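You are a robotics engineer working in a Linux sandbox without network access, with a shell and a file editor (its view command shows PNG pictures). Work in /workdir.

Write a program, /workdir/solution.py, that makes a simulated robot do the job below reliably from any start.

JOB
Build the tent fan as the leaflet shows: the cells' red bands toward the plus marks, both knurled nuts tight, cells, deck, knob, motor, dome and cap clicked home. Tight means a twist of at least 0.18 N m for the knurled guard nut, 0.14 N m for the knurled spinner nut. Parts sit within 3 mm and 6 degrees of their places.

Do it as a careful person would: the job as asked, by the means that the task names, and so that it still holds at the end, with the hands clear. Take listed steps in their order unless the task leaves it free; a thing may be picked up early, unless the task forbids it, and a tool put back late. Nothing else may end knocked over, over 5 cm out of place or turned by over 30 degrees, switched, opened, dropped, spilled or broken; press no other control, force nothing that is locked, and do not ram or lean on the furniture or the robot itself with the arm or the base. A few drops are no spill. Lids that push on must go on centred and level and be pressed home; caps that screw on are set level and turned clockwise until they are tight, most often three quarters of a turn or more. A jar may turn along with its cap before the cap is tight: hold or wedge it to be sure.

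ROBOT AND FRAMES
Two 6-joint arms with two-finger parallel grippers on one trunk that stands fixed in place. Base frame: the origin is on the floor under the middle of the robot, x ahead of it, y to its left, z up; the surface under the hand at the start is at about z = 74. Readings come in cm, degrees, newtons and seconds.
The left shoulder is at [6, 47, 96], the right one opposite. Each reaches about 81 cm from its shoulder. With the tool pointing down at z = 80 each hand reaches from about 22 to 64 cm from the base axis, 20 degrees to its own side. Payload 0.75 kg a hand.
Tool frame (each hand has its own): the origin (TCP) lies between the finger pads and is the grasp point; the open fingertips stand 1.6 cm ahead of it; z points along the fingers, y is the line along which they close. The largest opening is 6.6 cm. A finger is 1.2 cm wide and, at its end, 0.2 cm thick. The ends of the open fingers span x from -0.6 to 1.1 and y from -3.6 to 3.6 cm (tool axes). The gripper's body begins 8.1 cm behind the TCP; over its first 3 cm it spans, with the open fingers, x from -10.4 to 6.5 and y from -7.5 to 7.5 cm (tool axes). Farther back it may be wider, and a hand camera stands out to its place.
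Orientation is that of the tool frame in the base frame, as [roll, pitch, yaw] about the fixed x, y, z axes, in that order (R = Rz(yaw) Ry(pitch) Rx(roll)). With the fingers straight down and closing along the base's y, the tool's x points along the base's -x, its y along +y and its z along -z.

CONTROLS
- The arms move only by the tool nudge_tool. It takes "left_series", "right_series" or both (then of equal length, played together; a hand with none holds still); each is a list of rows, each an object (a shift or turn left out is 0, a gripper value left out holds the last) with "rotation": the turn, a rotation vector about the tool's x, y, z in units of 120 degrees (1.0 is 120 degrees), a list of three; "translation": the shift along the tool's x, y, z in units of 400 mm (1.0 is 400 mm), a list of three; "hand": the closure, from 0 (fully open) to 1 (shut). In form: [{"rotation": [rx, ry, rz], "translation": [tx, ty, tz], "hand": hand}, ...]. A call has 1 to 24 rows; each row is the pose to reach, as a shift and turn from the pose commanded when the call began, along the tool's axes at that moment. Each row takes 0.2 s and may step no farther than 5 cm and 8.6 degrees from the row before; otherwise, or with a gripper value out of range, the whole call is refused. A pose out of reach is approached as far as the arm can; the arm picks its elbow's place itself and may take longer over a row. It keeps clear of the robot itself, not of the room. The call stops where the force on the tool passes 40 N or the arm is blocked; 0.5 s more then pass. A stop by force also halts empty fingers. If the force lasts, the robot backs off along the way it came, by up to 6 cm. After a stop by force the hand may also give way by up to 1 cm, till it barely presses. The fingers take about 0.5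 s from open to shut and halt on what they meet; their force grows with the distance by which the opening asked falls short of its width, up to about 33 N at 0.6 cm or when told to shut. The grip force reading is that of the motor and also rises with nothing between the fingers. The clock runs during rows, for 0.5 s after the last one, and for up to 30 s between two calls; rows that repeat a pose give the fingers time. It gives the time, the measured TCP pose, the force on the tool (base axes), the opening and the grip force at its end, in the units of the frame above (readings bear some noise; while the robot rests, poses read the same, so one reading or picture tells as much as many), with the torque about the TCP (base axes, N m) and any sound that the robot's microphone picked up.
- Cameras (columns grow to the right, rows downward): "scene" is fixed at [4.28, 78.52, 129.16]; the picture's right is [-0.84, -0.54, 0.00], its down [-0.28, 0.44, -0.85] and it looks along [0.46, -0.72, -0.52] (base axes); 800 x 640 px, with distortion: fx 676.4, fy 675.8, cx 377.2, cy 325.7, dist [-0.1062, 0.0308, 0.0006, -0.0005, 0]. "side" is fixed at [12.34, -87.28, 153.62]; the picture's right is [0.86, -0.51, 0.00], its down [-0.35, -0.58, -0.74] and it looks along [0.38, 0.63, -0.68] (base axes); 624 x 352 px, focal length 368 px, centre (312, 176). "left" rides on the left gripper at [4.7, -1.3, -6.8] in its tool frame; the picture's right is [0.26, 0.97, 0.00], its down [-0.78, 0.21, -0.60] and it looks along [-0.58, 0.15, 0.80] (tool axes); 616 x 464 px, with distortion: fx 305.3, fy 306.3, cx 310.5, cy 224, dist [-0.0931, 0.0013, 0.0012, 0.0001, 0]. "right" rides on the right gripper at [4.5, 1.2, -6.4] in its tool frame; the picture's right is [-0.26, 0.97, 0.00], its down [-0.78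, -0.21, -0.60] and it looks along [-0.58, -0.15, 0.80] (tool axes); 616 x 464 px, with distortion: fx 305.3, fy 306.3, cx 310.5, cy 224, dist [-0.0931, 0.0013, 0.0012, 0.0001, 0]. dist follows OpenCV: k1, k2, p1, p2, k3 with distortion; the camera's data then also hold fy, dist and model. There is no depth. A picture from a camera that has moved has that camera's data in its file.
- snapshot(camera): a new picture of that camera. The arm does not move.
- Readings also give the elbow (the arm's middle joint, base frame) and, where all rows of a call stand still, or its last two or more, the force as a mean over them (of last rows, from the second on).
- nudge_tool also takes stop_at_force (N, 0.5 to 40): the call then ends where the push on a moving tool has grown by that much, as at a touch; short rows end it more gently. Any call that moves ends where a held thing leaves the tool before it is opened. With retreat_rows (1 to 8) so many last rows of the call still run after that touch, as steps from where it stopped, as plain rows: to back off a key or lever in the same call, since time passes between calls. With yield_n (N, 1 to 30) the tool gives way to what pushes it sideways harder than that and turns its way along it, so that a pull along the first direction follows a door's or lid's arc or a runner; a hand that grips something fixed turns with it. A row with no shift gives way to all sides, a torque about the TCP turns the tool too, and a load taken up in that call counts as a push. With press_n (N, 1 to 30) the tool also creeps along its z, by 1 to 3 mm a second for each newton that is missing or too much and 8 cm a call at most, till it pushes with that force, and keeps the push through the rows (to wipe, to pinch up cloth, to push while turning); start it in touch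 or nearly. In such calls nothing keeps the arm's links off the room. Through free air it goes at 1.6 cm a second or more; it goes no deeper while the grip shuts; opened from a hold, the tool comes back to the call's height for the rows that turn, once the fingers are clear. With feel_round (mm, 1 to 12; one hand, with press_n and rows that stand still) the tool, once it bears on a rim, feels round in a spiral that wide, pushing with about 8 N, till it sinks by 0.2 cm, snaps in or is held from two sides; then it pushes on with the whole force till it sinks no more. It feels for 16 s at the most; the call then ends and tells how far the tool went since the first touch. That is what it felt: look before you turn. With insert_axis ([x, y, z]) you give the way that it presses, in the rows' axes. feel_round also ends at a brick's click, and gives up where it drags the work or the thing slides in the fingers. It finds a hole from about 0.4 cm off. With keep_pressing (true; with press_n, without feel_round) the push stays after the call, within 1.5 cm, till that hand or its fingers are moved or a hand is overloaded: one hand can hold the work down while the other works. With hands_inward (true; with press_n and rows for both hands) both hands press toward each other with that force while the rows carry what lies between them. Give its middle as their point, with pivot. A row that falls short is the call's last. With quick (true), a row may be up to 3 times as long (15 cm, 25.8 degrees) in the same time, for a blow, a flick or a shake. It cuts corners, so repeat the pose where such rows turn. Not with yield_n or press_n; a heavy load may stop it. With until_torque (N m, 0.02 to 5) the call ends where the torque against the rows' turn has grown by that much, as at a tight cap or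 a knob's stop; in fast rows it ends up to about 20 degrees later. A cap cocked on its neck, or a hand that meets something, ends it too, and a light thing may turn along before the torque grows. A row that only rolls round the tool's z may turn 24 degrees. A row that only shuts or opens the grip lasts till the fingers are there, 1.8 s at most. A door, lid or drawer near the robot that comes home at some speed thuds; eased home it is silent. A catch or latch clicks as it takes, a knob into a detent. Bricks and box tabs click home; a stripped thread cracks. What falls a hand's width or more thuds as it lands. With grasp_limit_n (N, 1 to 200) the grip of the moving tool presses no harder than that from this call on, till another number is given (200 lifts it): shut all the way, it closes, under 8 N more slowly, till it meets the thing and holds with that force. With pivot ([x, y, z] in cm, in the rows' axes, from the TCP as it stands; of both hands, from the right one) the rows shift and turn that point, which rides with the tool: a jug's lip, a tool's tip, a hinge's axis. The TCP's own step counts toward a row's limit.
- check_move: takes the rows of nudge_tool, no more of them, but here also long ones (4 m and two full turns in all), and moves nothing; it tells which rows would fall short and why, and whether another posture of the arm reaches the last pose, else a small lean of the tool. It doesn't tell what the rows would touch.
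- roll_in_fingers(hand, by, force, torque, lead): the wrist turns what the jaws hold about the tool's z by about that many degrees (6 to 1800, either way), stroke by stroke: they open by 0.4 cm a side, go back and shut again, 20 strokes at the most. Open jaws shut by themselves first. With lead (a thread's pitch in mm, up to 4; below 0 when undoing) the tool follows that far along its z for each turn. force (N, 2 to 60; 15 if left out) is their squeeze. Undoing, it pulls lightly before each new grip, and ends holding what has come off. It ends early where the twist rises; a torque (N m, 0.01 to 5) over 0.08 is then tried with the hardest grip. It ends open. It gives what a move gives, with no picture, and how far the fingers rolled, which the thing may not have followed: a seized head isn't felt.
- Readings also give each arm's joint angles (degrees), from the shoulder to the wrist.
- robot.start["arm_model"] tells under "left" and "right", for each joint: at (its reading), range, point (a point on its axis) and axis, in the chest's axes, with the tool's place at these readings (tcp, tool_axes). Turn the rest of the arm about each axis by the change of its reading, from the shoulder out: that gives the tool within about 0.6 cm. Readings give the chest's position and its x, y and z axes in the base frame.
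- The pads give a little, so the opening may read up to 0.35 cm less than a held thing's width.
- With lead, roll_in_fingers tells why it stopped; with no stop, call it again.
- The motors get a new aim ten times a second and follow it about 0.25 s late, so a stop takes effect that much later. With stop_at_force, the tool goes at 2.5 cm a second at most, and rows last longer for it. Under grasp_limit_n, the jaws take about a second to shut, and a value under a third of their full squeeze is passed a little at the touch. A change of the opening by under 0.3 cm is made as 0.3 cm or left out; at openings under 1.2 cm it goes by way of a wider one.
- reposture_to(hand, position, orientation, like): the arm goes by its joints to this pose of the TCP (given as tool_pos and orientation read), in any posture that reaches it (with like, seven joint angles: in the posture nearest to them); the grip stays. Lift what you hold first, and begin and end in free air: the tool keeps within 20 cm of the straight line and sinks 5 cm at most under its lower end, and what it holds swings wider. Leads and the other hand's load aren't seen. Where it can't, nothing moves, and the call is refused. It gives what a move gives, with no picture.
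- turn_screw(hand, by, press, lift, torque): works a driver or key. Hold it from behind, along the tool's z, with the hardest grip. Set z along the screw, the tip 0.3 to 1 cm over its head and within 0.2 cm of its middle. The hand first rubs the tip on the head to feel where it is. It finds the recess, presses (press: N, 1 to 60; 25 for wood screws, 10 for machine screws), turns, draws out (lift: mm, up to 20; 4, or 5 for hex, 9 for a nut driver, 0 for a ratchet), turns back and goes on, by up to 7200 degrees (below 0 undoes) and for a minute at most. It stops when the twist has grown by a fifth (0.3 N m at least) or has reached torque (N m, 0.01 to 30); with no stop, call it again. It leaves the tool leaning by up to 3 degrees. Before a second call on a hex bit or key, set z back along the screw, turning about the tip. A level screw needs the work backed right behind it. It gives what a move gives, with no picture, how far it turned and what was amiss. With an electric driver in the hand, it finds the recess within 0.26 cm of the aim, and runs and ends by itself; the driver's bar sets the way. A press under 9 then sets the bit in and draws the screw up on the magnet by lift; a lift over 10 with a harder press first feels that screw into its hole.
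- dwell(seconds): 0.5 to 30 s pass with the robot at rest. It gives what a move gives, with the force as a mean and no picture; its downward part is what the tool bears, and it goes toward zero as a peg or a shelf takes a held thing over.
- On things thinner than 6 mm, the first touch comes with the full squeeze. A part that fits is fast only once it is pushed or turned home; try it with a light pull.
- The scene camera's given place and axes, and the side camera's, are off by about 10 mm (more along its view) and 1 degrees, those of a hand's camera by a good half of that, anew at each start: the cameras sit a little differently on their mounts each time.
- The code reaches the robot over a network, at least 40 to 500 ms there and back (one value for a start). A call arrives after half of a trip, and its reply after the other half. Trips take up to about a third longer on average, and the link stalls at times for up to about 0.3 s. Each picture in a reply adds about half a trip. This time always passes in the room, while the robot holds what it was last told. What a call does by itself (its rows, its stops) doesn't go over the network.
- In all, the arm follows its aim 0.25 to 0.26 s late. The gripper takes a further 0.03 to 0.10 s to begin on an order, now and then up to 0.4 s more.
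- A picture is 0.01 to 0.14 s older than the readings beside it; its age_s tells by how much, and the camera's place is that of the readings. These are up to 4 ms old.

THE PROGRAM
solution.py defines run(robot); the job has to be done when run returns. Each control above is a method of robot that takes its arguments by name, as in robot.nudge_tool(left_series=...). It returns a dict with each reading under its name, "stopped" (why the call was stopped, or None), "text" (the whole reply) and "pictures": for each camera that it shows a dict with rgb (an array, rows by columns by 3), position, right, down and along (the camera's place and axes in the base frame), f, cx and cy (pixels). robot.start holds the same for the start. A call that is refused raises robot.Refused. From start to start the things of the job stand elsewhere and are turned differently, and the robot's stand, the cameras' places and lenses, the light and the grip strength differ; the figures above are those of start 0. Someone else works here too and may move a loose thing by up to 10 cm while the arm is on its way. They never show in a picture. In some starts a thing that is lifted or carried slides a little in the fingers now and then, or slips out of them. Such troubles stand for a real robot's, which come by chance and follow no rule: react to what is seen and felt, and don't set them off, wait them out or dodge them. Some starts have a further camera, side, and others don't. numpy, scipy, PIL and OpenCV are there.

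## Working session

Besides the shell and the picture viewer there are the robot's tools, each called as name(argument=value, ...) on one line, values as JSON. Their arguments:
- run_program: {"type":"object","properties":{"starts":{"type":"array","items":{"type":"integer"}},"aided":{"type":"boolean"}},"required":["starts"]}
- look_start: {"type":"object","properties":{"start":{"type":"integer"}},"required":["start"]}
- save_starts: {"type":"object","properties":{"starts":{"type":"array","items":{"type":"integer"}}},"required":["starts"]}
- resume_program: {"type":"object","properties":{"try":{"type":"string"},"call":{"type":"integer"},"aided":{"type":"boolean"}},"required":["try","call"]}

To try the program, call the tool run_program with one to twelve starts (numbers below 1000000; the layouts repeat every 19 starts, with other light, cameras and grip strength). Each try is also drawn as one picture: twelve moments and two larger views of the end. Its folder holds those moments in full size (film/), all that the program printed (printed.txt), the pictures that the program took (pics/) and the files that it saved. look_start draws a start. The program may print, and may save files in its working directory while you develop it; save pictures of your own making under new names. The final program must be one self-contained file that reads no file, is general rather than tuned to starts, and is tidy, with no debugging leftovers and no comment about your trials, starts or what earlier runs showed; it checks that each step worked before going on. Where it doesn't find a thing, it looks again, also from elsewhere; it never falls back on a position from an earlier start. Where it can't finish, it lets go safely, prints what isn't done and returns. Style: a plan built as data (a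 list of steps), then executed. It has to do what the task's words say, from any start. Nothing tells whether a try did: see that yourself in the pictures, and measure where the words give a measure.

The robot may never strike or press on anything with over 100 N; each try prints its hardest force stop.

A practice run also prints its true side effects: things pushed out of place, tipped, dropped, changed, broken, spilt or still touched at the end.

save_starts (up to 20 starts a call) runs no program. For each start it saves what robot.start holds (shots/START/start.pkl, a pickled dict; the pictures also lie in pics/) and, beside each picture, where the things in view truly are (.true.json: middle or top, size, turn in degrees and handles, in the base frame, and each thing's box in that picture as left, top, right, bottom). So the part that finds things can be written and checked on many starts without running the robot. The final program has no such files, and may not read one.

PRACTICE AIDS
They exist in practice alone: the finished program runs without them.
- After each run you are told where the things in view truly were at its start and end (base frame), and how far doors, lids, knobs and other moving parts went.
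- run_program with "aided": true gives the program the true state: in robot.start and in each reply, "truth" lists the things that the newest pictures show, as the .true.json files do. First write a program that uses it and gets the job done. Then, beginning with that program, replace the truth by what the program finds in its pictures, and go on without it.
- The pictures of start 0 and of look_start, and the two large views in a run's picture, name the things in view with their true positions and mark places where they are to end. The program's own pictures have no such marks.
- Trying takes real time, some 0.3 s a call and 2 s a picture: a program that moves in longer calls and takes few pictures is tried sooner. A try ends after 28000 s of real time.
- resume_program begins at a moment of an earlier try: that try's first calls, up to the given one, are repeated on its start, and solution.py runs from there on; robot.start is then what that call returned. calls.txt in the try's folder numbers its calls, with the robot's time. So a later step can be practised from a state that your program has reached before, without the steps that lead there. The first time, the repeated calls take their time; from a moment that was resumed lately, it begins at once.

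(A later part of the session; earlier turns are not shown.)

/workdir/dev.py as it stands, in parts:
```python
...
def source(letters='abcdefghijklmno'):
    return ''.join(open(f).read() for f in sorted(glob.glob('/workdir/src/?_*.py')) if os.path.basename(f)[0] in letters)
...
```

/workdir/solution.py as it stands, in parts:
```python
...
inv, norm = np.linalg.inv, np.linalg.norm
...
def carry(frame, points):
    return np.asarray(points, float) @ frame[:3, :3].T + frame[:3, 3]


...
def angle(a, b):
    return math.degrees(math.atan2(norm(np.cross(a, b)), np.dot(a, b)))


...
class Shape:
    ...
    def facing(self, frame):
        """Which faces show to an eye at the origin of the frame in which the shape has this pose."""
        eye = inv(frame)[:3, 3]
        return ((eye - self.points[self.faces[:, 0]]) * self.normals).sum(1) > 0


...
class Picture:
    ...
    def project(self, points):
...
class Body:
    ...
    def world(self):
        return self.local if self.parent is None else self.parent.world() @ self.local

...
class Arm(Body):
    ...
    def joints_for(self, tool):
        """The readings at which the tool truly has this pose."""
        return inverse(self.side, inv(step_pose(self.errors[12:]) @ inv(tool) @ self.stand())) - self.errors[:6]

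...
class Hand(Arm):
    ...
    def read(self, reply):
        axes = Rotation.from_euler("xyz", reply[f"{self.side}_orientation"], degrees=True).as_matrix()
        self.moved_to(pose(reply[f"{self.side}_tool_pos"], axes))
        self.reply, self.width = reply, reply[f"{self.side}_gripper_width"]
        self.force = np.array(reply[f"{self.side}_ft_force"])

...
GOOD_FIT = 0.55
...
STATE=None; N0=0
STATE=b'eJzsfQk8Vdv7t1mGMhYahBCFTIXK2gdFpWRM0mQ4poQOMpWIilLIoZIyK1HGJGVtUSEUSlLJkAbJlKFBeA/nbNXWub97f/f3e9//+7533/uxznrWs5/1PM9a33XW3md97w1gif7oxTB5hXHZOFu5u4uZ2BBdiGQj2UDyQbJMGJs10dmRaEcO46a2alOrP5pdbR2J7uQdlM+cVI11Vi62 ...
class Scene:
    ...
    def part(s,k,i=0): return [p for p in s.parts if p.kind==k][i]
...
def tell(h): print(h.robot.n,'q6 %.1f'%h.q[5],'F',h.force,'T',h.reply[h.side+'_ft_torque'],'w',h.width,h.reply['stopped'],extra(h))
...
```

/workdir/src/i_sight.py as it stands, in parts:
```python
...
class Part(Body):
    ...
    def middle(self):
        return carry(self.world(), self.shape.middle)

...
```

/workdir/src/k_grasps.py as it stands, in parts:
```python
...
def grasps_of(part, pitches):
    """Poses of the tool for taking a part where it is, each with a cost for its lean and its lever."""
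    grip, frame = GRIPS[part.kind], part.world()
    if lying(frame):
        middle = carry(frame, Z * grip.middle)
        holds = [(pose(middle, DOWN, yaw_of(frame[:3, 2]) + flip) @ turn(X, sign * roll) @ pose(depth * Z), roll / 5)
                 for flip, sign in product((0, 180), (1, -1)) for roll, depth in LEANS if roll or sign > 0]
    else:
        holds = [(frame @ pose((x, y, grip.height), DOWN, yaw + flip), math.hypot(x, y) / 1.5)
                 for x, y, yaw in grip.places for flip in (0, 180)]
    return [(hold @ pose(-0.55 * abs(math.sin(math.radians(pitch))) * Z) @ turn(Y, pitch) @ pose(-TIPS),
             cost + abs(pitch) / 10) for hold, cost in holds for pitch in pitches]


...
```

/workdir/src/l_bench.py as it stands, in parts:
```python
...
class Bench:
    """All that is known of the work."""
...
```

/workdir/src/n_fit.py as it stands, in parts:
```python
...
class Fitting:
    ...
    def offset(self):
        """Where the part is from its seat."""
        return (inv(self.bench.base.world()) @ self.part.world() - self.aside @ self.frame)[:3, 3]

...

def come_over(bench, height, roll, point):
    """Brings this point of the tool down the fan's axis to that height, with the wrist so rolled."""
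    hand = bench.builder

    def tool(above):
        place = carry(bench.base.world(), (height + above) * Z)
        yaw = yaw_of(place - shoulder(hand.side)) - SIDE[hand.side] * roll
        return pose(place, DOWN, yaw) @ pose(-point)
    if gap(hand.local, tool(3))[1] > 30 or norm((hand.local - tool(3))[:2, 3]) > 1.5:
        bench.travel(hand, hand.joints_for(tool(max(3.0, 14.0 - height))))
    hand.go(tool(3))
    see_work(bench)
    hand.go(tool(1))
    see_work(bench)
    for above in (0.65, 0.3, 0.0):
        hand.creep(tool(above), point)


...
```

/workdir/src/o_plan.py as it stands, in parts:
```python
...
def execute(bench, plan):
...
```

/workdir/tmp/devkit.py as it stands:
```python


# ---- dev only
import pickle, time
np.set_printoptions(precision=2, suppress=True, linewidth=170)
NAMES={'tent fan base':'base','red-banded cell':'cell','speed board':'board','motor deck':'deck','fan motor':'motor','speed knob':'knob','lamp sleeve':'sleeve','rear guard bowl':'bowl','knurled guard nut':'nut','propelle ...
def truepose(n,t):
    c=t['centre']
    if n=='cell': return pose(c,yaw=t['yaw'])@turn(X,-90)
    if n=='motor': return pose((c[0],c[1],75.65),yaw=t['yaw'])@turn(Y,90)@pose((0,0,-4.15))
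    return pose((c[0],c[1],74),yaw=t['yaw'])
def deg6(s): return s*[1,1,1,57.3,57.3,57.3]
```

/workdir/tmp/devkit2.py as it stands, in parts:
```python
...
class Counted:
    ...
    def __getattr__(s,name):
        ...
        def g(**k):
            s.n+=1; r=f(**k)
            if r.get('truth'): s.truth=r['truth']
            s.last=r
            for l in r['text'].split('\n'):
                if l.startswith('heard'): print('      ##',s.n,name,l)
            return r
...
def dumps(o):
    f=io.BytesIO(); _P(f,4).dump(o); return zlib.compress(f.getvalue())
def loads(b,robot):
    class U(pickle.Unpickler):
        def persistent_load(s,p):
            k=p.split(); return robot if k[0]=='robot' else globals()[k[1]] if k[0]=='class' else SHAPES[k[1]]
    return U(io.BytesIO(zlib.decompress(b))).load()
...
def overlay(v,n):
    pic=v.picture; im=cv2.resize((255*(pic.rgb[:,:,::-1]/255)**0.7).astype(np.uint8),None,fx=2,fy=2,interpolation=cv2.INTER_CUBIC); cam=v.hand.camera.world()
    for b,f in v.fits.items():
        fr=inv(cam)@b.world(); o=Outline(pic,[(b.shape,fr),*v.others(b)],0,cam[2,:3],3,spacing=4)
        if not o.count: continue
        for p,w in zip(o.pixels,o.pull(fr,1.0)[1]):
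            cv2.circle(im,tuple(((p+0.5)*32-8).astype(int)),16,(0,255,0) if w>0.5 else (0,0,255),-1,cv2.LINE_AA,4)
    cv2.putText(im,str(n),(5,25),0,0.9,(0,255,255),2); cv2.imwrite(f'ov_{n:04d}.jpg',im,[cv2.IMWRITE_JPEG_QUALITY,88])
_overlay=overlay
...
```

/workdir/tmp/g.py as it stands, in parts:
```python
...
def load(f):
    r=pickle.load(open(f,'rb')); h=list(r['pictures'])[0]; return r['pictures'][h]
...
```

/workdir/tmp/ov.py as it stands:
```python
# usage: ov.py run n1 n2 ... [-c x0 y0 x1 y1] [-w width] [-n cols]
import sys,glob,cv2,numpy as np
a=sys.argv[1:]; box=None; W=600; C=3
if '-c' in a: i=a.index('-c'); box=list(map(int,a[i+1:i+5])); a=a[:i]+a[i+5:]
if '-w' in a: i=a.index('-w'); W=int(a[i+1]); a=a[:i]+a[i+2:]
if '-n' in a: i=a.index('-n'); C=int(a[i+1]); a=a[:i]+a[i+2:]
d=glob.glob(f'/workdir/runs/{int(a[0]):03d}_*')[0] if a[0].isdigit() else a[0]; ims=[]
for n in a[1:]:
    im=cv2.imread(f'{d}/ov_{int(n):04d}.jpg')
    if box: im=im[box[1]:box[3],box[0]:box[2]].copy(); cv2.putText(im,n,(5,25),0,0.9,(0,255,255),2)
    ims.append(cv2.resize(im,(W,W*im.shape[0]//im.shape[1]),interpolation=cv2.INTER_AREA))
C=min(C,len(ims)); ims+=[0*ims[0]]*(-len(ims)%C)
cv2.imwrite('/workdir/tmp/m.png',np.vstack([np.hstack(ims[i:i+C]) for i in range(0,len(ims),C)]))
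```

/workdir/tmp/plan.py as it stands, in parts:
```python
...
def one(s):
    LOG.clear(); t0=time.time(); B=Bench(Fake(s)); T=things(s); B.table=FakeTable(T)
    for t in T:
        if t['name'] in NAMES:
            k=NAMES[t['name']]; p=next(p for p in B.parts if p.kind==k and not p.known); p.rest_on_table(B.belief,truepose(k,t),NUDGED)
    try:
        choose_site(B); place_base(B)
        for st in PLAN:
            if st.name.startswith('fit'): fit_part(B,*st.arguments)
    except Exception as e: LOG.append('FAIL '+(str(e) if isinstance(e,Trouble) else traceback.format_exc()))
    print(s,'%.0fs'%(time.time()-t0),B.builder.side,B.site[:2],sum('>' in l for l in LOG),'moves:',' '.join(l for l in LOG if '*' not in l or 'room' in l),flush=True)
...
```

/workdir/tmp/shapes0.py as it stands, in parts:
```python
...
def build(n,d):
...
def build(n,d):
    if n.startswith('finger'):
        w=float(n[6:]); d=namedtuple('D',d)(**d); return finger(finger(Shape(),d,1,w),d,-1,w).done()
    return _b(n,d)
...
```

```bash
cd /workdir && python3 - <<'EOF'
p='/workdir/src/k_grasps.py'; s=open(p).read()
s=s.replace('''             cost + abs(pitch) / 10) for hold''','''             cost + abs(pitch) / 10 + (grip.width < 1) * (pitch / 10) ** 2) for hold''')
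open(p,'w').write(s)
EOF
./py tmp/plan.py 5 17 13 18 | cut -c1-200
cat > tmp/devrun.py <<'EOF'


# ---- dev wrapper: logging, overlays, checkpoints
import traceback, builtins
ROBOT=None; T0=time.time()
def log(*a): builtins.print(f'{ROBOT.n:4d}',*a)
def small_overlay(v,n):
    pic=v.picture; im=cv2.resize((255*(pic.rgb[:,:,::-1]/255)**0.7).astype(np.uint8),None,fx=2,fy=2,interpolation=cv2.INTER_CUBIC); back=inv(v.hand.camera.world())
    for b in [v.hand.fingers]+[p for p in v.parts if p.known]:
        fr=back@b.world(); s=b.shape; sh=s.facing(fr); a,c,one,other=s.edges.T; e=(sh[one]!=sh[other])|(sh[one]&s.sharp); P=carry(fr,s.points)
        if P[:,2].min()<1 or angle(P.mean(0),Z)>65: continue
        px=((pic.project(P)+0.5)*32-8).astype(int); f=v.fits.get(b); col=(255,200,0) if f is None else (0,255,0) if f.share>GOOD_FIT else (0,0,255)
        for i,j in zip(a[e],c[e]):
            m=1+int(norm(px[i]-px[j])/16/14)
            for q in pic.project(P[i]+np.arange(m)[:,None]/m*(P[j]-P[i])): cv2.circle(im,tuple(((q+0.5)*32-8).astype(int)),14,col,-1,cv2.LINE_AA,4)
    cv2.putText(im,str(n),(5,25),0,0.9,(0,255,255),2); cv2.imwrite(f'ov_{n:04d}.jpg',im,[cv2.IMWRITE_JPEG_QUALITY,80])
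def truth_errors(v):
    out=[]
    for t in (ROBOT.last.get('truth') or []):
        k=NAMES.get(t['name']); c=[p for p in v.parts if p.kind==k and p.known and p in v.fits]
        if not c: continue
        d=min((p.middle()-t['centre'] for p in c),key=norm)
        if norm(d)>1.3 and (k!='cell' or norm(d)<3): out.append(f'{k}!{norm(d):.1f}')
    return ' '.join(out)
_look=Bench.look
def look(s,hand,kinds=()):
    v=_look(s,hand,kinds); small_overlay(v,ROBOT.n)
    log('   see',hand.side[0],' '.join(f"{getattr(b,'kind','fin')[:4]}{'*' if b is hand.load else ''}:{f.share:.2f}/{f.count}" for b,f in v.fits.items() if b is hand.load or b is hand.fingers or b.fitted or b.kind in('base',*kinds) or f.count>10 and f.share<0.6),truth_errors(v)); return v
Bench.look=look
def traced(name,tell,owner=None):
    f=getattr(owner,name) if owner else globals()[name]
    def g(*a,**k):
        r=f(*a,**k); log(' ',name,tell(r,*a,**k)); return r
    setattr(owner,name,g) if owner else globals().__setitem__(name,g)
def before(name,tell):
    f=globals()[name]
    def g(*a,**k): log(name,tell(*a,**k)); return f(*a,**k)
    globals()[name]=g
before('pick',lambda b,h,p,t:f'{p.kind} {h.side} at {p.middle()} tilt {angle(t[:3,2],-Z):.0f} q {h.joints_for(t).round()}')
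before('put',lambda b,h,f:f'{h.load.kind} at {f[:3,3]} w {h.width}')
before('locate',lambda b,p:p.kind)
before('recover',lambda b:'')
traced('choose_site',lambda r,b:f'{b.builder.side} {b.site}')
traced('survey',lambda r,b:'; '.join(f'{p.kind} {p.middle()[:2].round(1)}' for p in b.parts))
def state(r,s,*a): return f'{r} off {s.offset()} tilt {angle((inv(s.bench.base.world())@s.part.world())[:3,2],s.frame[:3,2]):.1f} F {s.hand.force} w {s.hand.width} {s.bench.sounds}'
for n_ in ('hover','line_up','sink','press','check'): traced(n_,state,Fitting)
traced('push',lambda r,h,t,f=0:f'{f} z {h.local[2,3]:.2f} lag {h.local[2,3]-t[2,3]:.2f} F {h.force} {r or ""}',Hand)
traced('roll',lambda r,h,d,*a,**k:f'{d} q6 {h.q[5]:.0f} T {h.twist} F {h.force} w {h.width} {r or ""}',Hand)
traced('shut',lambda r,h,f:f'{f} w {h.width}',Hand)
traced('come_over',lambda r,b,z,roll,pt:f'{carry(inv(b.base.world())@b.builder.local,pt)-z*Z} q6 {b.builder.q[5]:.0f}')
_attempt=attempt
def attempt(bench,name,action):
    def act():
        try: action()
        except Trouble as t: log('TROUBLE',name,t); raise
        except Exception: log('BUG',traceback.format_exc()); raise SystemExit
    return _attempt(bench,name,act)
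_carry_out=carry_out
def carry_out(bench,step):
    i=next(k for k,s in enumerate(PLAN) if s is step); open(f'state_{ROBOT.n:04d}_{i}.bin','wb').write(dumps((bench,i))); log('=====',i,step.name,'%.0f s'%(time.time()-T0))
    return _carry_out(bench,step)
def run(robot):
    global ROBOT
    ROBOT=robot=Counted(robot,N0); bench,i=loads(base64.b64decode(STATE),robot) if STATE else (Bench(robot),0)
    try: execute(bench,PLAN[i:STOP])
    except SystemExit: pass
    log('real %.0f s'%(time.time()-T0))
EOF
cat > build.py <<'EOF'
# usage: build.py dev [state.bin] [stop index] | build.py final
import sys,base64
sys.path[:0]=['/workdir','/workdir/tmp']
from dev import *
s=source()
if sys.argv[1]!='final':
    s+=open('tmp/devkit.py').read()+open('tmp/devkit2.py').read().split('def checkpoint')[0]+'STATE=None; N0=0; STOP=None\n'
    for a in sys.argv[2:]:
        if a.endswith('.bin'): s+=f"STATE={base64.b64encode(open(a,'rb').read())!r}; N0={int(os.path.basename(a).split('_')[1])}\n"
        else: s+=f'STOP={int(a)}\n'
    s+=open('tmp/devrun.py').read()
    if sys.argv[1]!='dev': s+=open(sys.argv[1]).read()
open('solution.py','w').write(s)
EOF
sed -i "s/if l.startswith('heard'): print('      ##',s.n,name,l)/if l.startswith(('heard','stopped')): print(f'{s.n:4d}      ##',name,l[:130])/" tmp/devkit2.py
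./py build.py dev 5 && ./py -c "import solution" && python3 -m pyflakes solution.py 2>&1 | head
```

```text
17 4s left [48. 56.] 13 moves: cellL29/0>(28,20)/0 deckL65/25>(40,30)/25 sleeveL54/0>(60,38)/0 baseR51/0>(40,6)/0 baseL53/0>(48,56)/0 boardR35/0>(30,2)/0 knobR52/0>(32,2)/0 motorL45/35>(44,34)/47^ nut
5 4s left [48. 56.] 14 moves: cellL51/0>(32,16)/0 cellL41/0>(46,34)/0 deckL55/0>(48,20)/0 baseR62/0>(38,4)/0 baseL54/0>(48,56)/0 cellR41/0>(32,2)/0 boardR49/0>(34,2)/0 knobR36/0>(32,2)/0 motorL35/42>(
13 2s left [48. 56.] 11 moves: baseL72/25>(48,56)/25 cellL65/25>(34,4)/25 cellR48/0>(32,4)/0 boardR52/0>(34,2)/0 knobR41/0>(32,2)/0 motorL28/42>(36,30)/47^ nutR34/0>(34,2)/0 propellerR51/0>(36,2)/0 sp
18 3s left [48. 56.] 11 moves: baseL71/25>(48,56)/25 cellR37/0>(32,2)/0 boardR47/0>(34,0)/0 deckL65/25>(48,18)/25 knobR65/25>(32,2)/25 motorL28/42>(38,34)/47^ nutR26/0>(34,2)/0 propellerR54/0>(36,2)/0
python3.13: No module named pyflakes
```

run_program(starts=[12,3], aided=true)

```text
start 12: the program ran to its end; ended at 745 s after 625 calls; force stops 0; side effects: none; picture: runs/037_start12/film.png
truly, at the start (base frame, cm): tent fan base middle [41.9, -2.1, 75.5], turned -8.0 degrees; speed board middle [27.6, 18.7, 75.6], turned 25.0 degrees; lamp sleeve middle [31.7, 44.8, 75.4], turned -116.0 degrees; rear guard bowl middle [63.4, 43.5, 75.9], turned 95.0 degrees; propeller middle [44.6, -26.0, 75.2], turned 155.0 degrees; red-banded cell middle [27.5, 32.3, 74.9], turned -159.0 degrees; red-banded cell middle [30.6, 9.3, 74.9], turned -69.0 degrees; red-banded cell middle [41.1, 24.6, 74.9], turned -31.0 degrees; red-banded cell middle [38.9, 10.3, 74.9], turned 61.0 degrees; motor deck middle [55.8, 14.0, 74.9], turned 1.0 degrees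; speed knob middle [52.3, 2.4, 74.7], turned 171.0 degrees; fan motor middle [53.6, 27.2, 75.6], turned -31.0 degrees; knurled guard nut middle [56.5, -6.5, 74.6], turned 51.0 degrees; knurled spinner nut middle [32.5, -28.1, 74.8], turned -92.0 degrees; domed guard middle [45.6, -47.0, 76.1], turned 147.0 degrees; hub cap middle [60.3, -18.8, 74.7], turned -172.0 degrees
truly, at the end (base frame, cm): tent fan base middle [43.8, 54.7, 75.5], turned 112.0 degrees; speed board middle [27.6, 18.7, 75.6], turned 25.0 degrees; lamp sleeve middle [31.7, 44.8, 75.4], turned -116.0 degrees; rear guard bowl middle [63.4, 43.5, 75.9], turned 95.0 degrees; propeller middle [44.6, -26.0, 75.2], turned 155.0 degrees; red-banded cell middle [43.7, 50.1, 75.5], turned 113.0 degrees; red-banded cell middle [30.6, 9.3, 74.9], turned -69.0 degrees; red-banded cell middle [40.5, 57.9, 75.5], turned 113.0 degrees; red-banded cell middle [40.0, 35.1, 74.9], turned 72.0 degrees; motor deck middle [55.8, 14.0, 74.9], turned 1.0 degrees; speed knob middle [52.3, 2.4, 74.7], turned 171.0 degrees; fan motor middle [53.6, 27.2, 75.6], turned -31.0 degrees; knurled guard nut middle [56.5, -6.5, 74.6], turned 51.0 degrees; knurled spinner nut middle [32.5, -28.1, 74.8], turned -92.0 degrees; domed guard middle [45.6, -47.0, 76.1], turned 147.0 degrees; hub cap middle [60.3, -18.8, 74.7], turned -172.0 degrees
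/20 
 562    see l fin:0.73/236 cell*:0.77/176 base:0.85/240 cell:0.74/159 cell:0.77/11 
 564   line_up True off [-0.   -0.04  1.83] tilt 0.3 F 9.8 w 1.74 []
 565   push 0 z 78.42 lag 0.49 F 22.2 
 566   push 4 z 78.42 lag 0.10 F 20.0 
 567   push 8 z 78.41 lag 0.09 F 21.9 
 567   sink False off [ 0.   -0.1   1.78] tilt 0.5 F 21.9 w 1.74 []
 568   push 0 z 78.42 lag 0.01 F 13.6 
 570    see l fin:0.75/237 cell*:0.74/154 base:0.89/231 cell:0.74/150 cell:0.73/28 
 572    see l fin:0.75/237 cell*:0.77/172 base:0.87/235 cell:0.74/154 cell:0.77/48 
 574    see l fin:0.73/241 cell*:0.73/174 base:0.86/237 cell:0.73/158 cell:0.76/43 
 576   line_up False off [ 0.05 -0.12  1.84] tilt 0.4 F 9.9 w 1.74 []
 577   push 0 z 78.45 lag -0.00 F 9.7 
 579    see l fin:0.76/236 cell*:0.77/167 base:0.88/238 cell:0.76/148 cell:0.78/51 
 581    see l fin:0.75/238 cell*:0.75/176 base:0.87/227 cell:0.75/150 cell:0.70/18 
 583    see l fin:0.74/236 cell*:0.77/182 base:0.86/238 cell:0.75/161 cell:0.73/17 
 585   line_up True off [-0.01 -0.11  1.83] tilt 0.5 F 14.4 w 1.74 []
 586   push 0 z 78.40 lag 0.50 F 23.3 
 587   push 4 z 78.40 lag 0.10 F 20.2 
 588   push 8 z 78.40 lag 0.10 F 21.3 
 588   sink False off [-0.01 -0.16  1.8 ] tilt 0.6 F 21.3 w 1.74 []
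 589   push 0 z 78.41 lag 0.01 F 13.8 
 591    see l fin:0.75/236 cell*:0.75/173 base:0.90/241 cell:0.75/147 cell:0.70/22 
 593    see l fin:0.75/236 cell*:0.75/172 base:0.87/261 cell:0.74/150 cell:0.67/19 
 595    see l fin:0.74/242 cell*:0.77/153 base:0.84/250 cell:0.73/160 cell:0.66/35 
 597   line_up False off [-0.01 -0.15  1.85] tilt 0.5 F 8.5 w 1.74 []
 598   push 0 z 78.45 lag -0.00 F 8.6 
 600    see l fin:0.74/234 cell*:0.76/170 base:0.88/215 cell:0.75/153 cell:0.77/37 
 602    see l fin:0.75/236 cell*:0.74/171 base:0.88/225 cell:0.75/152 cell:0.64/26 
 604    see l fin:0.73/240 cell*:0.77/170 base:0.85/227 cell:0.75/164 cell:0.80/41 
 606   line_up False off [ 0.02 -0.22  1.86] tilt 0.6 F 9.8 w 1.74 []
 607   push 0 z 78.45 lag 0.00 F 9.0 
 609    see l fin:0.76/234 cell*:0.76/169 base:0.89/204 cell:0.78/146 cell:0.73/46 
 610 TROUBLE fit cell 2 the cell does not go in
fit cell 2: the cell does not go in
 610 recover 
 612 put cell at [40.  36.  74.9] w 1.74
 614    see l fin:0.82/236 cell*:0.79/169 base:0.73/75 cell:0.85/15 
 617   push 0 z 76.01 lag 0.25 F 8.1 
 618   push 0 z 76.03 lag 0.03 F 1.3 
 621 locate base
 624    see l fin:0.84/255 base:0.85/408 cell:0.76/63 cell:0.72/67 
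Not done: fit cell 2
 625 real 748 s

start 3: the program ran to its end; ended at 235 s after 168 calls; force stops 0; side effects: none; picture: runs/037_start3/film.png
truly, at the start (base frame, cm): tent fan base middle [53.6, 2.8, 75.5], turned 50.0 degrees; speed board middle [37.1, 15.2, 75.6], turned 115.0 degrees; lamp sleeve middle [42.9, 40.5, 75.4], turned -114.0 degrees; rear guard bowl middle [57.1, 44.2, 75.9], turned 93.0 degrees; propeller middle [52.3, -16.3, 75.2], turned -1.0 degrees; red-banded cell middle [37.4, 25.0, 74.9], turned 36.0 degrees; red-banded cell middle [32.2, 45.4, 74.9], turned -30.0 degrees; red-banded cell middle [38.9, 0.0, 74.9], turned -92.0 degrees; red-banded cell middle [30.9, 33.6, 74.9], turned 163.0 degrees; motor deck middle [52.1, 22.0, 74.9], turned -107.0 degrees; speed knob middle [29.1, -23.3, 74.7], turned 96.0 degrees; fan motor middle [38.6, 56.5, 75.6], turned -135.0 degrees; knurled guard nut middle [37.1, -10.4, 74.6], turned 103.0 degrees; knurled spinner nut middle [38.7, -42.6, 74.8], turned 155.0 degrees; domed guard middle [53.4, -41.5, 76.1], turned -127.0 degrees; hub cap middle [35.9, -34.0, 74.7], turned -9.0 degrees
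truly, at the end (base frame, cm): tent fan base middle [43.8, 55.4, 75.5], turned 132.0 degrees; speed board middle [37.1, 15.2, 75.6], turned 115.0 degrees; lamp sleeve middle [42.9, 40.5, 75.4], turned -114.0 degrees; rear guard bowl middle [57.1, 44.2, 75.9], turned 93.0 degrees; propeller middle [52.3, -16.3, 75.2], turned -1.0 degrees; red-banded cell middle [37.4, 25.0, 74.9], turned 36.0 degrees; red-banded cell middle [45.3, 51.1, 75.5], turned 132.0 degrees; red-banded cell middle [38.9, 0.0, 74.9], turned -92.0 degrees; red-banded cell middle [39.6, 57.2, 75.5], turned 132.0 degrees; motor deck middle [52.1, 22.0, 74.9], turned -107.0 degrees; speed knob middle [29.1, -23.3, 74.7], turned 96.0 degrees; fan motor middle [41.7, 31.6, 78.2], turned -22.0 degrees; knurled guard nut middle [37.1, -10.4, 74.6], turned 103.0 degrees; knurled spinner nut middle [38.7, -42.6, 74.8], turned 155.0 degrees; domed guard middle [53.4, -41.5, 76.1], turned -127.0 degrees; hub cap middle [35.9, -34.0, 74.7], turned -9.0 degrees
/291 
 112   hover None off [0.07 0.28 4.45] tilt 0.2 F 0.8 w 1.75 []
 114    see l fin:0.81/295 cell*:0.80/194 base:0.89/330 
 116    see l fin:0.81/293 cell*:0.78/191 base:0.88/311 
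 118   line_up True off [-0.08 -0.09  1.62] tilt 0.2 F 2.1 w 1.75 []
 119   push 0 z 77.80 lag -0.00 F 1.6 
 120   push 0 z 77.49 lag -0.06 F 2.4 
 121   push 0 z 77.37 lag 0.06 F 2.6 
 122   push 0 z 77.23 lag 0.17 F 6.5 
 123   push 0 z 76.73 lag 0.12 F 5.4 
 124      ## nudge_tool heard: snap
 124   push 0 z 76.62 lag 0.26 F 9.4 
 125   push 0 z 76.60 lag 0.49 F 17.2 
 126   push 4 z 76.60 lag 0.10 F 16.5 
 126   sink True off [-0.01  0.02  0.09] tilt 0.5 F 16.5 w 1.75 ['snap']
 127   push 4 z 76.59 lag 0.09 F 15.7 
 127   press True off [-0.02  0.03  0.08] tilt 0.5 F 15.7 w 1.75 ['snap']
 128   push 0 z 76.59 lag 0.00 F 9.1 
 131    see l fin:0.76/341 base:0.88/340 cell:0.77/140 
 131   check None off [ 0. -0.  0.] tilt 0.0 F -5.6 w 2.36 ['snap']
 131 ===== 4 fit cell 2 150 s
 131 locate cell
 134    see l fin:0.80/306 base:0.77/110 cell:0.86/60 cell:0.80/40 cell:0.83/23 
 134 pick cell left at [31.02 34.07 74.88] tilt 0 q [ 26.  17. 136.   3.  27.  99.]
 137    see l fin:0.78/342 base:0.77/64 cell:0.00/0 
 139    see l fin:0.81/346 base:0.74/52 cell:0.00/0 
 141    see l fin:0.80/346 base:0.76/36 cell:0.00/0 
 144   shut 25 w 1.75
 146    see l fin:0.80/298 cell*:0.83/186 base:0.72/38 cell:0.00/0 
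 148    see l fin:0.75/287 cell*:0.76/185 base:0.86/247 cell:0.76/159 
 148   hover None off [-0.25  0.39  4.21] tilt 1.0 F 0.5 w 1.75 ['snap']
 150    see l fin:0.74/287 cell*:0.76/197 base:0.84/204 cell:0.80/154 
 152    see l fin:0.74/290 cell*:0.72/182 base:0.83/178 cell:0.75/162 
 154   line_up True off [ 0.01 -0.    1.59] tilt 0.3 F 3.2 w 1.75 []
 155   push 0 z 77.75 lag 0.04 F 1.2 
 156   push 0 z 77.48 lag 0.02 F 2.4 
 157   push 0 z 77.27 lag 0.05 F 2.5 
 158   push 0 z 77.06 lag 0.10 F 8.0 
 159      ## nudge_tool heard: snap
 159   push 0 z 76.62 lag 0.11 F 6.2 
 160   push 0 z 76.50 lag 0.24 F 11.0 
 161   push 0 z 76.48 lag 0.47 F 16.7 
 162   push 4 z 76.48 lag 0.10 F 13.2 
 162   sink True off [-0.02  0.    0.07] tilt 0.6 F 13.2 w 1.75 ['snap']
 163   push 4 z 76.48 lag 0.10 F 13.5 
 163   press True off [-0.02  0.    0.07] tilt 0.7 F 13.5 w 1.75 ['snap']
 164   push 0 z 76.49 lag 0.01 F 7.6 
 167    see l fin:0.73/342 base:0.84/233 cell:0.80/145 cell:0.76/157 
 167   check None off [-0. -0. -0.] tilt 0.0 F -4.1 w 2.36 ['snap']
The fan is built.
 168 real 183 s
```

```bash
cd /workdir && ls runs | tail -3; grep -v "^ *[0-9]*   push" runs/037_start12/printed.txt | head -120 | cut -c1-220
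```

```text
036_start12
037_start12
037_start3
   0 ===== 0 find the parts 0 s
   3    see l fin:0.82/281 deck:0.94/165 base:0.75/219 moto:0.83/60 boar:0.91/127 cell:0.91/33 cell:0.91/54 cell:0.86/54 slee:0.91/78 
   5    see l fin:0.85/260 deck:0.94/196 base:0.90/98 moto:0.71/27 boar:0.78/81 cell:0.90/57 cell:0.00/0 cell:0.88/62 slee:0.00/0 cell:0.89/37 nut:0.90/51 
   7    see l fin:0.92/260 moto:0.83/108 cell:0.90/52 cell:0.91/26 slee:0.90/90 bowl:0.90/503 
   9    see l fin:0.88/252 deck:0.92/32 bowl:0.83/20 moto:0.82/82 cell:0.90/53 cell:0.86/33 slee:0.92/71 
  12    see r fin:0.82/284 deck:0.00/19 base:0.85/245 cell:0.89/54 cell:0.90/26 cell:0.89/26 nut:0.90/52 cap:0.90/34 spin:0.93/23 
  14    see r fin:0.69/269 base:0.78/142 nut:0.92/37 cap:0.94/35 spin:0.93/31 knob:0.90/17 
  16    see r fin:0.88/269 spin:0.92/30 
  18    see r fin:0.86/269 cap:0.89/16 spin:0.00/0 dome:0.90/318 
  21    see l fin:0.79/248 
  23    see l fin:0.92/256 base:0.68/72 
  25    see l fin:0.91/260 
  27    see l fin:0.92/259 base:0.79/109 
  29    see l fin:0.82/252 base:0.80/281 
  31    see l fin:0.85/259 base:0.87/257 
  34    see r fin:0.87/268 
  36    see r fin:0.91/259 base:0.88/8 prop:0.88/272 
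  36 ===== 1 choose where to build 60 s
  36 ===== 2 bring the base there 60 s
  36 locate base
  38    see r fin:0.91/266 base:0.90/429 
  38 pick base left at [42.61 -1.69 75.7 ] tilt 0 q [ 58.  58.  51.   1.  71. -40.]
  42    see l fin:0.89/261 base:0.87/466 
  44    see l fin:0.88/266 base:0.89/375 
  46    see l fin:0.87/265 base:0.86/316 
  49   shut 200 w 0.24
  51    see l fin:0.84/193 base*:0.82/299 
  51 put base at [48. 56. 74.] w 0.24
  54    see l fin:0.84/182 base*:0.80/302 
  60 locate base
  63    see l fin:0.83/255 base:0.89/483 
  63 ===== 3 fit cell 1 88 s
  63 locate cell
  65    see l fin:0.91/256 base:0.87/14 cell:0.00/0 cell:0.88/69 cell:0.89/58 cell:0.84/64 
  65 pick cell left at [27.97 32.74 74.89] tilt 0 q [ 33.  15. 141.   1.  24. 145.]
  68    see l fin:0.70/268 
  70    see l fin:0.77/270 
  72    see l fin:0.80/271 
  75   shut 25 w 1.74
  77    see l fin:0.76/240 cell*:0.86/148 
  80    see l fin:0.85/232 cell*:0.82/150 base:0.89/257 
  80   hover None off [-0.27  0.23  4.17] tilt 0.6 F 0.5 w 1.74 []
  82    see l fin:0.83/232 cell*:0.79/172 base:0.88/257 
  84    see l fin:0.82/236 cell*:0.78/166 base:0.88/242 
  86   line_up True off [0.09 0.01 1.57] tilt 0.2 F 2.0 w 1.74 []
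  93      ## nudge_tool heard: snap
  93   sink True off [0.01 0.06 0.1 ] tilt 0.4 F 7.5 w 1.74 ['snap']
  94   press True off [0.01 0.06 0.1 ] tilt 0.4 F 6.0 w 1.74 ['snap']
  98    see l fin:0.81/269 base:0.86/282 cell:0.76/128 
  98   check None off [-0.  0.  0.] tilt 0.0 F -3.7 w 2.34 ['snap']
  98 ===== 4 fit cell 2 119 s
  98 locate cell
 101    see l fin:0.91/258 base:0.84/109 cell:0.82/63 cell:0.90/22 cell:0.88/64 cell:0.86/71 
 101 pick cell left at [41.58 25.06 74.87] tilt 0 q [ 32.  33. 105.   1.  43. -89.]
 104    see l fin:0.89/271 
 106    see l fin:0.88/271 
 108    see l fin:0.88/272 
 111   shut 25 w 1.77
 113    see l fin:0.81/242 cell*:0.83/173 
 116    see l fin:0.82/233 cell*:0.81/146 base:0.89/248 cell:0.77/142 
 116   hover None off [-0.31 -0.03  4.35] tilt 0.2 F -3.6 w 1.77 ['snap']
 118    see l fin:0.82/232 cell*:0.76/170 base:0.85/249 cell:0.75/152 
 120    see l fin:0.81/233 cell*:0.77/147 base:0.86/250 cell:0.76/161 
 122   line_up True off [-0.01 -0.    1.56] tilt 0.3 F 2.2 w 1.77 []
 128      ## nudge_tool heard: snap
 129   sink True off [0.04 0.17 0.14] tilt 0.5 F 11.2 w 1.77 ['snap']
 130   press True off [0.04 0.17 0.14] tilt 0.5 F 10.9 w 1.77 ['snap']
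 134    see l fin:0.34/265 base:0.07/323 cell:0.12/134 cell:0.13/133 base!3.2
 134 TROUBLE fit cell 2 the base is not where it was
fit cell 2: the base is not where it was
 134 recover 
 137 locate base
 140    see l fin:0.27/260 base:0.07/442 bowl:0.14/478 cell:0.04/75 cell:0.09/73 slee:0.13/86 base!15.7
 142    see l fin:0.27/261 base:0.06/230 bowl:0.05/162 cell:0.06/26 cell:0.05/50 slee:0.05/87 base!26.4
 145    see l fin:0.52/261 base:0.09/390 cell:0.08/65 cell:0.05/65 slee:0.47/92 base!18.2
 148    see l fin:0.58/244 deck:0.47/50 base:0.09/398 bowl:0.19/146 cell:0.06/55 cell:0.05/70 base!18.5
 150    see l fin:0.51/257 boar:0.06/94 cell:0.05/53 cell:0.02/50 knob:0.10/19 
 152    see l fin:0.54/257 deck:0.05/205 moto:0.11/103 cell:0.03/37 cell:0.33/37 
 154    see l fin:0.55/258 deck:0.32/169 bowl:0.13/523 moto:0.19/77 cell:0.14/43 slee:0.06/90 
 156    see l fin:0.54/259 moto:0.15/13 boar:0.10/78 cell:0.10/64 cell:0.04/41 slee:0.04/77 
 159    see r fin:0.89/270 
 161    see r fin:0.77/267 dome:0.43/14 
 163    see r fin:0.89/260 
 165    see r fin:0.85/266 
 168    see l fin:0.36/248 bowl:0.06/206 moto:0.14/62 cell:0.05/63 cell:0.12/58 
 170    see l fin:0.51/254 deck:0.38/136 moto:0.07/62 boar:0.10/113 cell:0.00/0 cell:0.11/52 cell:0.00/0 slee:0.19/89 
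 172    see l fin:0.53/261 deck:0.07/234 bowl:0.36/204 moto:0.06/72 cell:0.00/0 cell:0.00/0 nut:0.02/13 knob:0.05/20 
 174    see l fin:0.54/259 deck:0.18/288 bowl:0.39/503 cell:0.00/0 
 176    see l fin:0.48/257 deck:0.20/238 nut:0.04/45 cap:0.06/47 knob:0.02/11 
 178    see l fin:0.52/258 prop:0.09/129 boar:0.17/24 cell:0.06/52 cell:0.25/36 cap:0.11/26 
 181    see r fin:0.87/269 
 183    see r fin:0.91/265 
 185    see r fin:0.89/268 
 187    see r fin:0.81/269 
 189    see r fin:0.88/269 
 191    see r fin:0.80/266 
 191 TROUBLE recover found no base
recover: found no base
 191 recover 
 193 locate base
 196    see l fin:0.39/252 bowl:0.10/233 cell:0.10/80 cell:0.16/74 
 198    see l fin:0.33/252 bowl:0.07/124 moto:0.17/73 cell:0.03/50 cell:0.11/31 slee:0.48/18 
 200    see l fin:0.50/260 cell:0.11/60 cell:0.02/64 slee:0.54/92 
 203    see l fin:0.62/247 deck:0.60/61 bowl:0.24/154 cell:0.01/62 cell:0.13/69 
 205    see l fin:0.52/260 boar:0.08/95 cell:0.02/52 cell:0.04/51 knob:0.04/16 
 207    see l fin:0.57/257 deck:0.03/204 moto:0.09/100 cell:0.04/36 
 209    see l fin:0.57/259 deck:0.47/172 bowl:0.12/519 moto:0.17/78 cell:0.20/61 slee:0.50/91 
 211    see l fin:0.53/258 boar:0.44/73 cell:0.11/64 cell:0.06/35 slee:0.03/77 
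 214    see r fin:0.89/268 
 216    see r fin:0.77/268 dome:0.54/20 
 218    see r fin:0.90/256 
 220    see r fin:0.85/268 
 223    see l fin:0.41/243 bowl:0.08/198 moto:0.23/56 cell:0.08/43 cell:0.13/58 
 225    see l fin:0.60/257 moto:0.33/61 boar:0.10/116 cell:0.00/0 cell:0.13/50 cell:0.00/0 slee:0.41/88 
 227    see l fin:0.60/261 deck:0.06/252 bowl:0.41/218 moto:0.06/70 cell:0.00/0 cell:0.00/0 nut:0.16/11 knob:0.11/22 
 229    see l fin:0.60/259 deck:0.21/287 bowl:0.57/516 moto:0.14/11 cell:0.00/0 
 231    see l fin:0.58/257 deck:0.25/235 nut:0.06/44 cap:0.02/45 knob:0.10/11 
 233    see l fin:0.58/256 prop:0.04/139 boar:0.40/25 cell:0.05/50 cell:0.22/34 
 236    see r fin:0.87/266 
 238    see r fin:0.92/266 
```

```bash
cd /workdir && ./py tmp/ov.py runs/037_start12 583 609 -w 900 -n 2
```

```text
(no output)
```

```bash
cd /workdir && sed -n '/^ 122/,/^ 137/p' runs/037_start12/printed.txt | cut -c1-200; ./py tmp/ov.py runs/037_start12 120 134 140 583 -w 800 -n 2; ls runs/037_start12/pics | sed -n 1,6p
```

```text
 122   line_up True off [-0.01 -0.    1.56] tilt 0.3 F 2.2 w 1.77 []
 123   push 0 z 77.47 lag -0.13 F 0.9 
 124   push 0 z 77.30 lag -0.05 F 3.2 
 125   push 0 z 77.09 lag -0.01 F 3.5 
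 126   push 0 z 76.97 lag 0.12 F 6.1 
 127   push 0 z 76.54 lag 0.14 F 6.5 
 128      ## nudge_tool heard: snap
 128   push 0 z 76.46 lag 0.31 F 11.9 
 129   push 4 z 76.44 lag 0.08 F 11.2 
 129   sink True off [0.04 0.17 0.14] tilt 0.5 F 11.2 w 1.77 ['snap']
 130   push 4 z 76.44 lag 0.10 F 10.9 
 130   press True off [0.04 0.17 0.14] tilt 0.5 F 10.9 w 1.77 ['snap']
 131   push 0 z 76.45 lag 0.01 F 6.5 
 134    see l fin:0.34/265 base:0.07/323 cell:0.12/134 cell:0.13/133 base!3.2
 134 TROUBLE fit cell 2 the base is not where it was
fit cell 2: the base is not where it was
 134 recover 
 137 locate base
000_left.json
000_left.png
000_right.json
000_right.png
000_scene.json
000_scene.png
```

View /workdir/tmp/m.png

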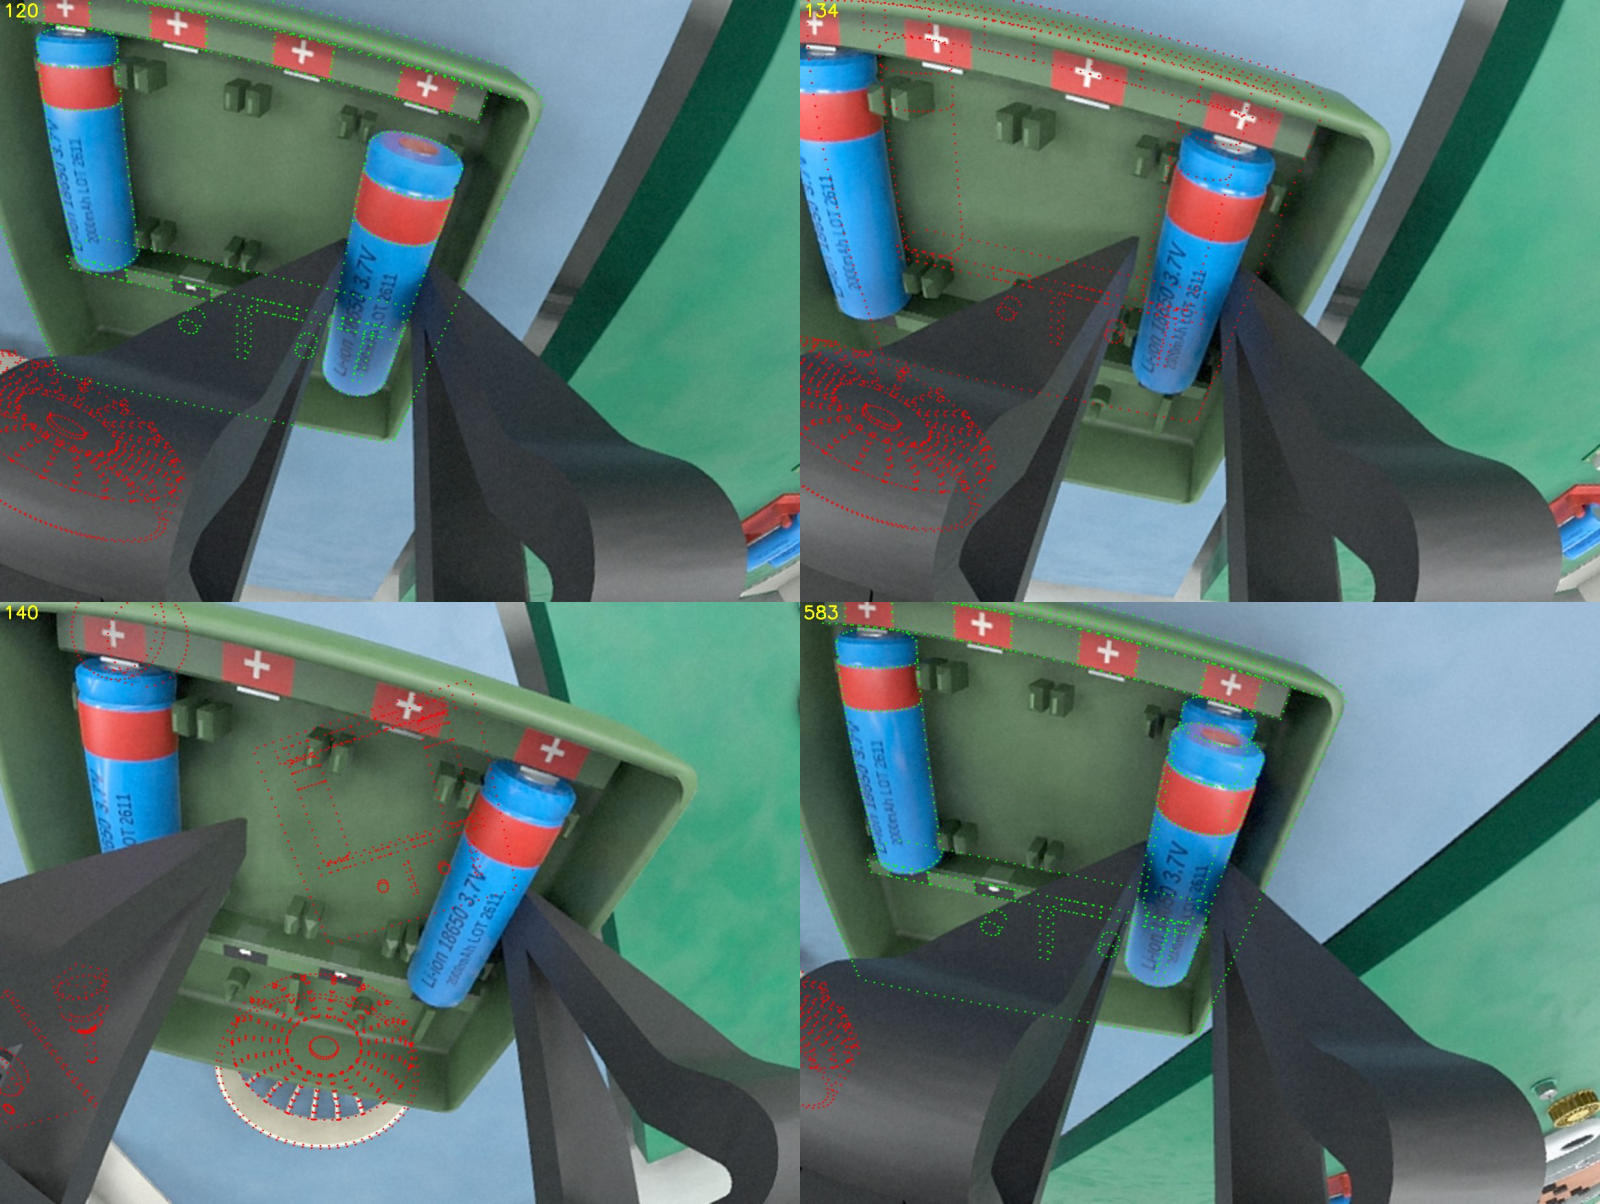

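```bash
cd /workdir && ls -l --time-style=full-iso runs/037_start12/pics | sed -n '2p;$p'; ls -l --time-style=full-iso runs/037_start3/pics | sed -n '2p;$p'; ls -l --time-style=full-iso runs/037_start3/ov_0003.jpg runs/037_start12/ov_0003.jpg;  grep -v "^ *[0-9]*   push" runs/037_start3/printed.txt | head -75 | cut -c1-200; df -h /workdir | tail -1; du -sh runs/037_start3
```

```text
-rw-r--r-- 1 agent agent    272 1970-01-01 00:00:00.000000000 +0000 000_left.json
-rw-r--r-- 1 agent agent 412509 1970-01-01 00:00:00.000000000 +0000 673_left.png
-rw-r--r-- 1 agent agent    272 1970-01-01 00:00:00.000000000 +0000 000_left.json
-rw-r--r-- 1 agent agent 341620 1970-01-01 00:00:00.000000000 +0000 195_left.png
-rw-r--r-- 1 agent agent 109858 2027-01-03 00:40:10.422824638 +0000 runs/037_start12/ov_0003.jpg
-rw-r--r-- 1 agent agent  89360 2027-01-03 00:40:10.193830306 +0000 runs/037_start3/ov_0003.jpg
   0 ===== 0 find the parts 0 s
   3    see l fin:0.80/328 deck:0.94/200 boar:0.91/87 cell:0.89/58 cell:0.86/51 cell:0.87/48 nut:0.90/61 
   5    see l fin:0.86/304 deck:0.93/206 boar:0.79/121 cell:0.00/0 cell:0.82/20 cell:0.00/0 base:0.81/352 cell:0.89/61 
   7    see l fin:0.90/306 deck:0.94/61 cell:0.88/57 cell:0.89/52 cell:0.92/27 bowl:0.91/490 slee:0.91/98 
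   9    see l fin:0.88/296 deck:0.94/130 bowl:0.90/204 cell:0.92/38 cell:0.93/38 cell:0.00/0 slee:0.94/59 moto:0.85/80 
  12    see r fin:0.88/268 deck:0.79/96 base:0.86/69 boar:0.86/95 cell:0.88/51 cell:0.89/31 nut:0.91/39 prop:0.88/242 cap:0.85/45 knob:0.91/13 
  14    see r fin:0.86/253 base:0.81/141 prop:0.87/227 cell:0.84/21 nut:0.89/65 cap:0.91/26 knob:0.89/22 
  16    see r fin:0.92/254 cap:0.84/49 dome:0.88/340 spin:0.92/29 
  18    see r fin:0.88/249 dome:0.88/215 cap:0.93/37 spin:0.94/24 
  18 ===== 1 choose where to build 41 s
  18 ===== 2 bring the base there 41 s
  18 locate base
  21    see l fin:0.86/300 base:0.86/541 
  21 locate motor
  23    see l fin:0.85/308 moto:0.81/107 
  23 pick motor left at [38.67 57.13 75.57] tilt 42 q [  -4.   25.  143. -126.   34.  166.]
  27    see l fin:0.73/435 
  29    see l fin:0.73/434 
  31    see l fin:0.74/434 
  34   shut 200 w 3.15
  36    see l fin:0.71/389 moto*:0.71/375 
  36 put motor at [42.   32.   74.03] w 3.15
  40    see l fin:0.89/298 moto*:0.75/377 
  46 locate base
  49    see l fin:0.84/308 base:0.86/479 
  49 pick base left at [53.97  3.32 75.75] tilt 15 q [48. 61. 45.  1. 59.  9.]
  52    see l fin:0.83/296 base:0.82/299 
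  54    see l fin:0.85/297 base:0.78/217 
  56    see l fin:0.83/296 base:0.77/188 
  59   shut 200 w 0.27
  61    see l fin:0.74/250 base*:0.76/152 dome:0.46/11 
  61 put base at [44. 56. 74.] w 0.27
  62      ## nudge_tool stopped in row 4 (left hand): the held thing left the tool; the commanded pose is now the measured one
  62 TROUBLE bring the base there the left arm was stopped: stopped in row 4 (left hand): the held thing left the tool; the commanded pose is now the measured one
bring the base there: the left arm was stopped: stopped in row 4 (left hand): the held thing left the tool; the commanded pose is now the measured one
  62 recover 
  64    see l fin:0.53/232 base*:0.14/132 base!6.7
  67 locate base
  70    see l fin:0.86/302 base:0.87/528 
  70 pick base left at [52.71  2.73 75.74] tilt 15 q [50. 60. 47. -0. 58. 12.]
  73    see l fin:0.82/297 base:0.83/320 
  75    see l fin:0.84/296 base:0.77/212 
  77    see l fin:0.84/295 base:0.76/190 
  80   shut 200 w 0.27
  82    see l fin:0.73/240 base*:0.73/145 
  82 put base at [44. 56. 74.] w 0.27
  85    see l fin:0.72/243 base*:0.77/147 
  91 locate base
  94    see l fin:0.82/309 base:0.85/491 
  94 ===== 3 fit cell 1 115 s
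  94 locate cell
  96    see l fin:0.73/307 base:0.86/239 cell:0.88/53 cell:0.90/52 
  96 pick cell left at [32.25 45.83 74.88] tilt 0 q [   2.   15.  140.    4.   25. -118.]
 100    see l fin:0.68/343 
 102    see l fin:0.74/344 
 104    see l fin:0.75/343 
 107   shut 25 w 1.75
 109    see l fin:0.72/289 cell*:0.82/194 
 112    see l fin:0.81/293 cell*:0.80/195 base:0.88/291 
 112   hover None off [0.07 0.28 4.45] tilt 0.2 F 0.8 w 1.75 []
 114    see l fin:0.81/295 cell*:0.80/194 base:0.89/330 
 116    see l fin:0.81/293 cell*:0.78/191 base:0.88/311 
 118   line_up True off [-0.08 -0.09  1.62] tilt 0.2 F 2.1 w 1.75 []
 124      ## nudge_tool heard: snap
 126   sink True off [-0.01  0.02  0.09] tilt 0.5 F 16.5 w 1.75 ['snap']
 127   press True off [-0.02  0.03  0.08] tilt 0.5 F 15.7 w 1.75 ['snap']
 131    see l fin:0.76/341 base:0.88/340 cell:0.77/140 
 131   check None off [ 0. -0.  0.] tilt 0.0 F -5.6 w 2.36 ['snap']
 131 ===== 4 fit cell 2 150 s
 131 locate cell
 134    see l fin:0.80/306 base:0.77/110 cell:0.86/60 cell:0.80/40 cell:0.83/23 
 134 pick cell left at [31.02 34.07 74.88] tilt 0 q [ 26.  17. 136.   3.  27.  99.]
 137    see l fin:0.78/342 base:0.77/64 cell:0.00/0 
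 139    see l fin:0.81/346 base:0.74/52 cell:0.00/0 
 141    see l fin:0.80/346 base:0.76/36 cell:0.00/0 
/dev/vda        252G  2.6G   79G   4% /
26M	runs/037_start3
```

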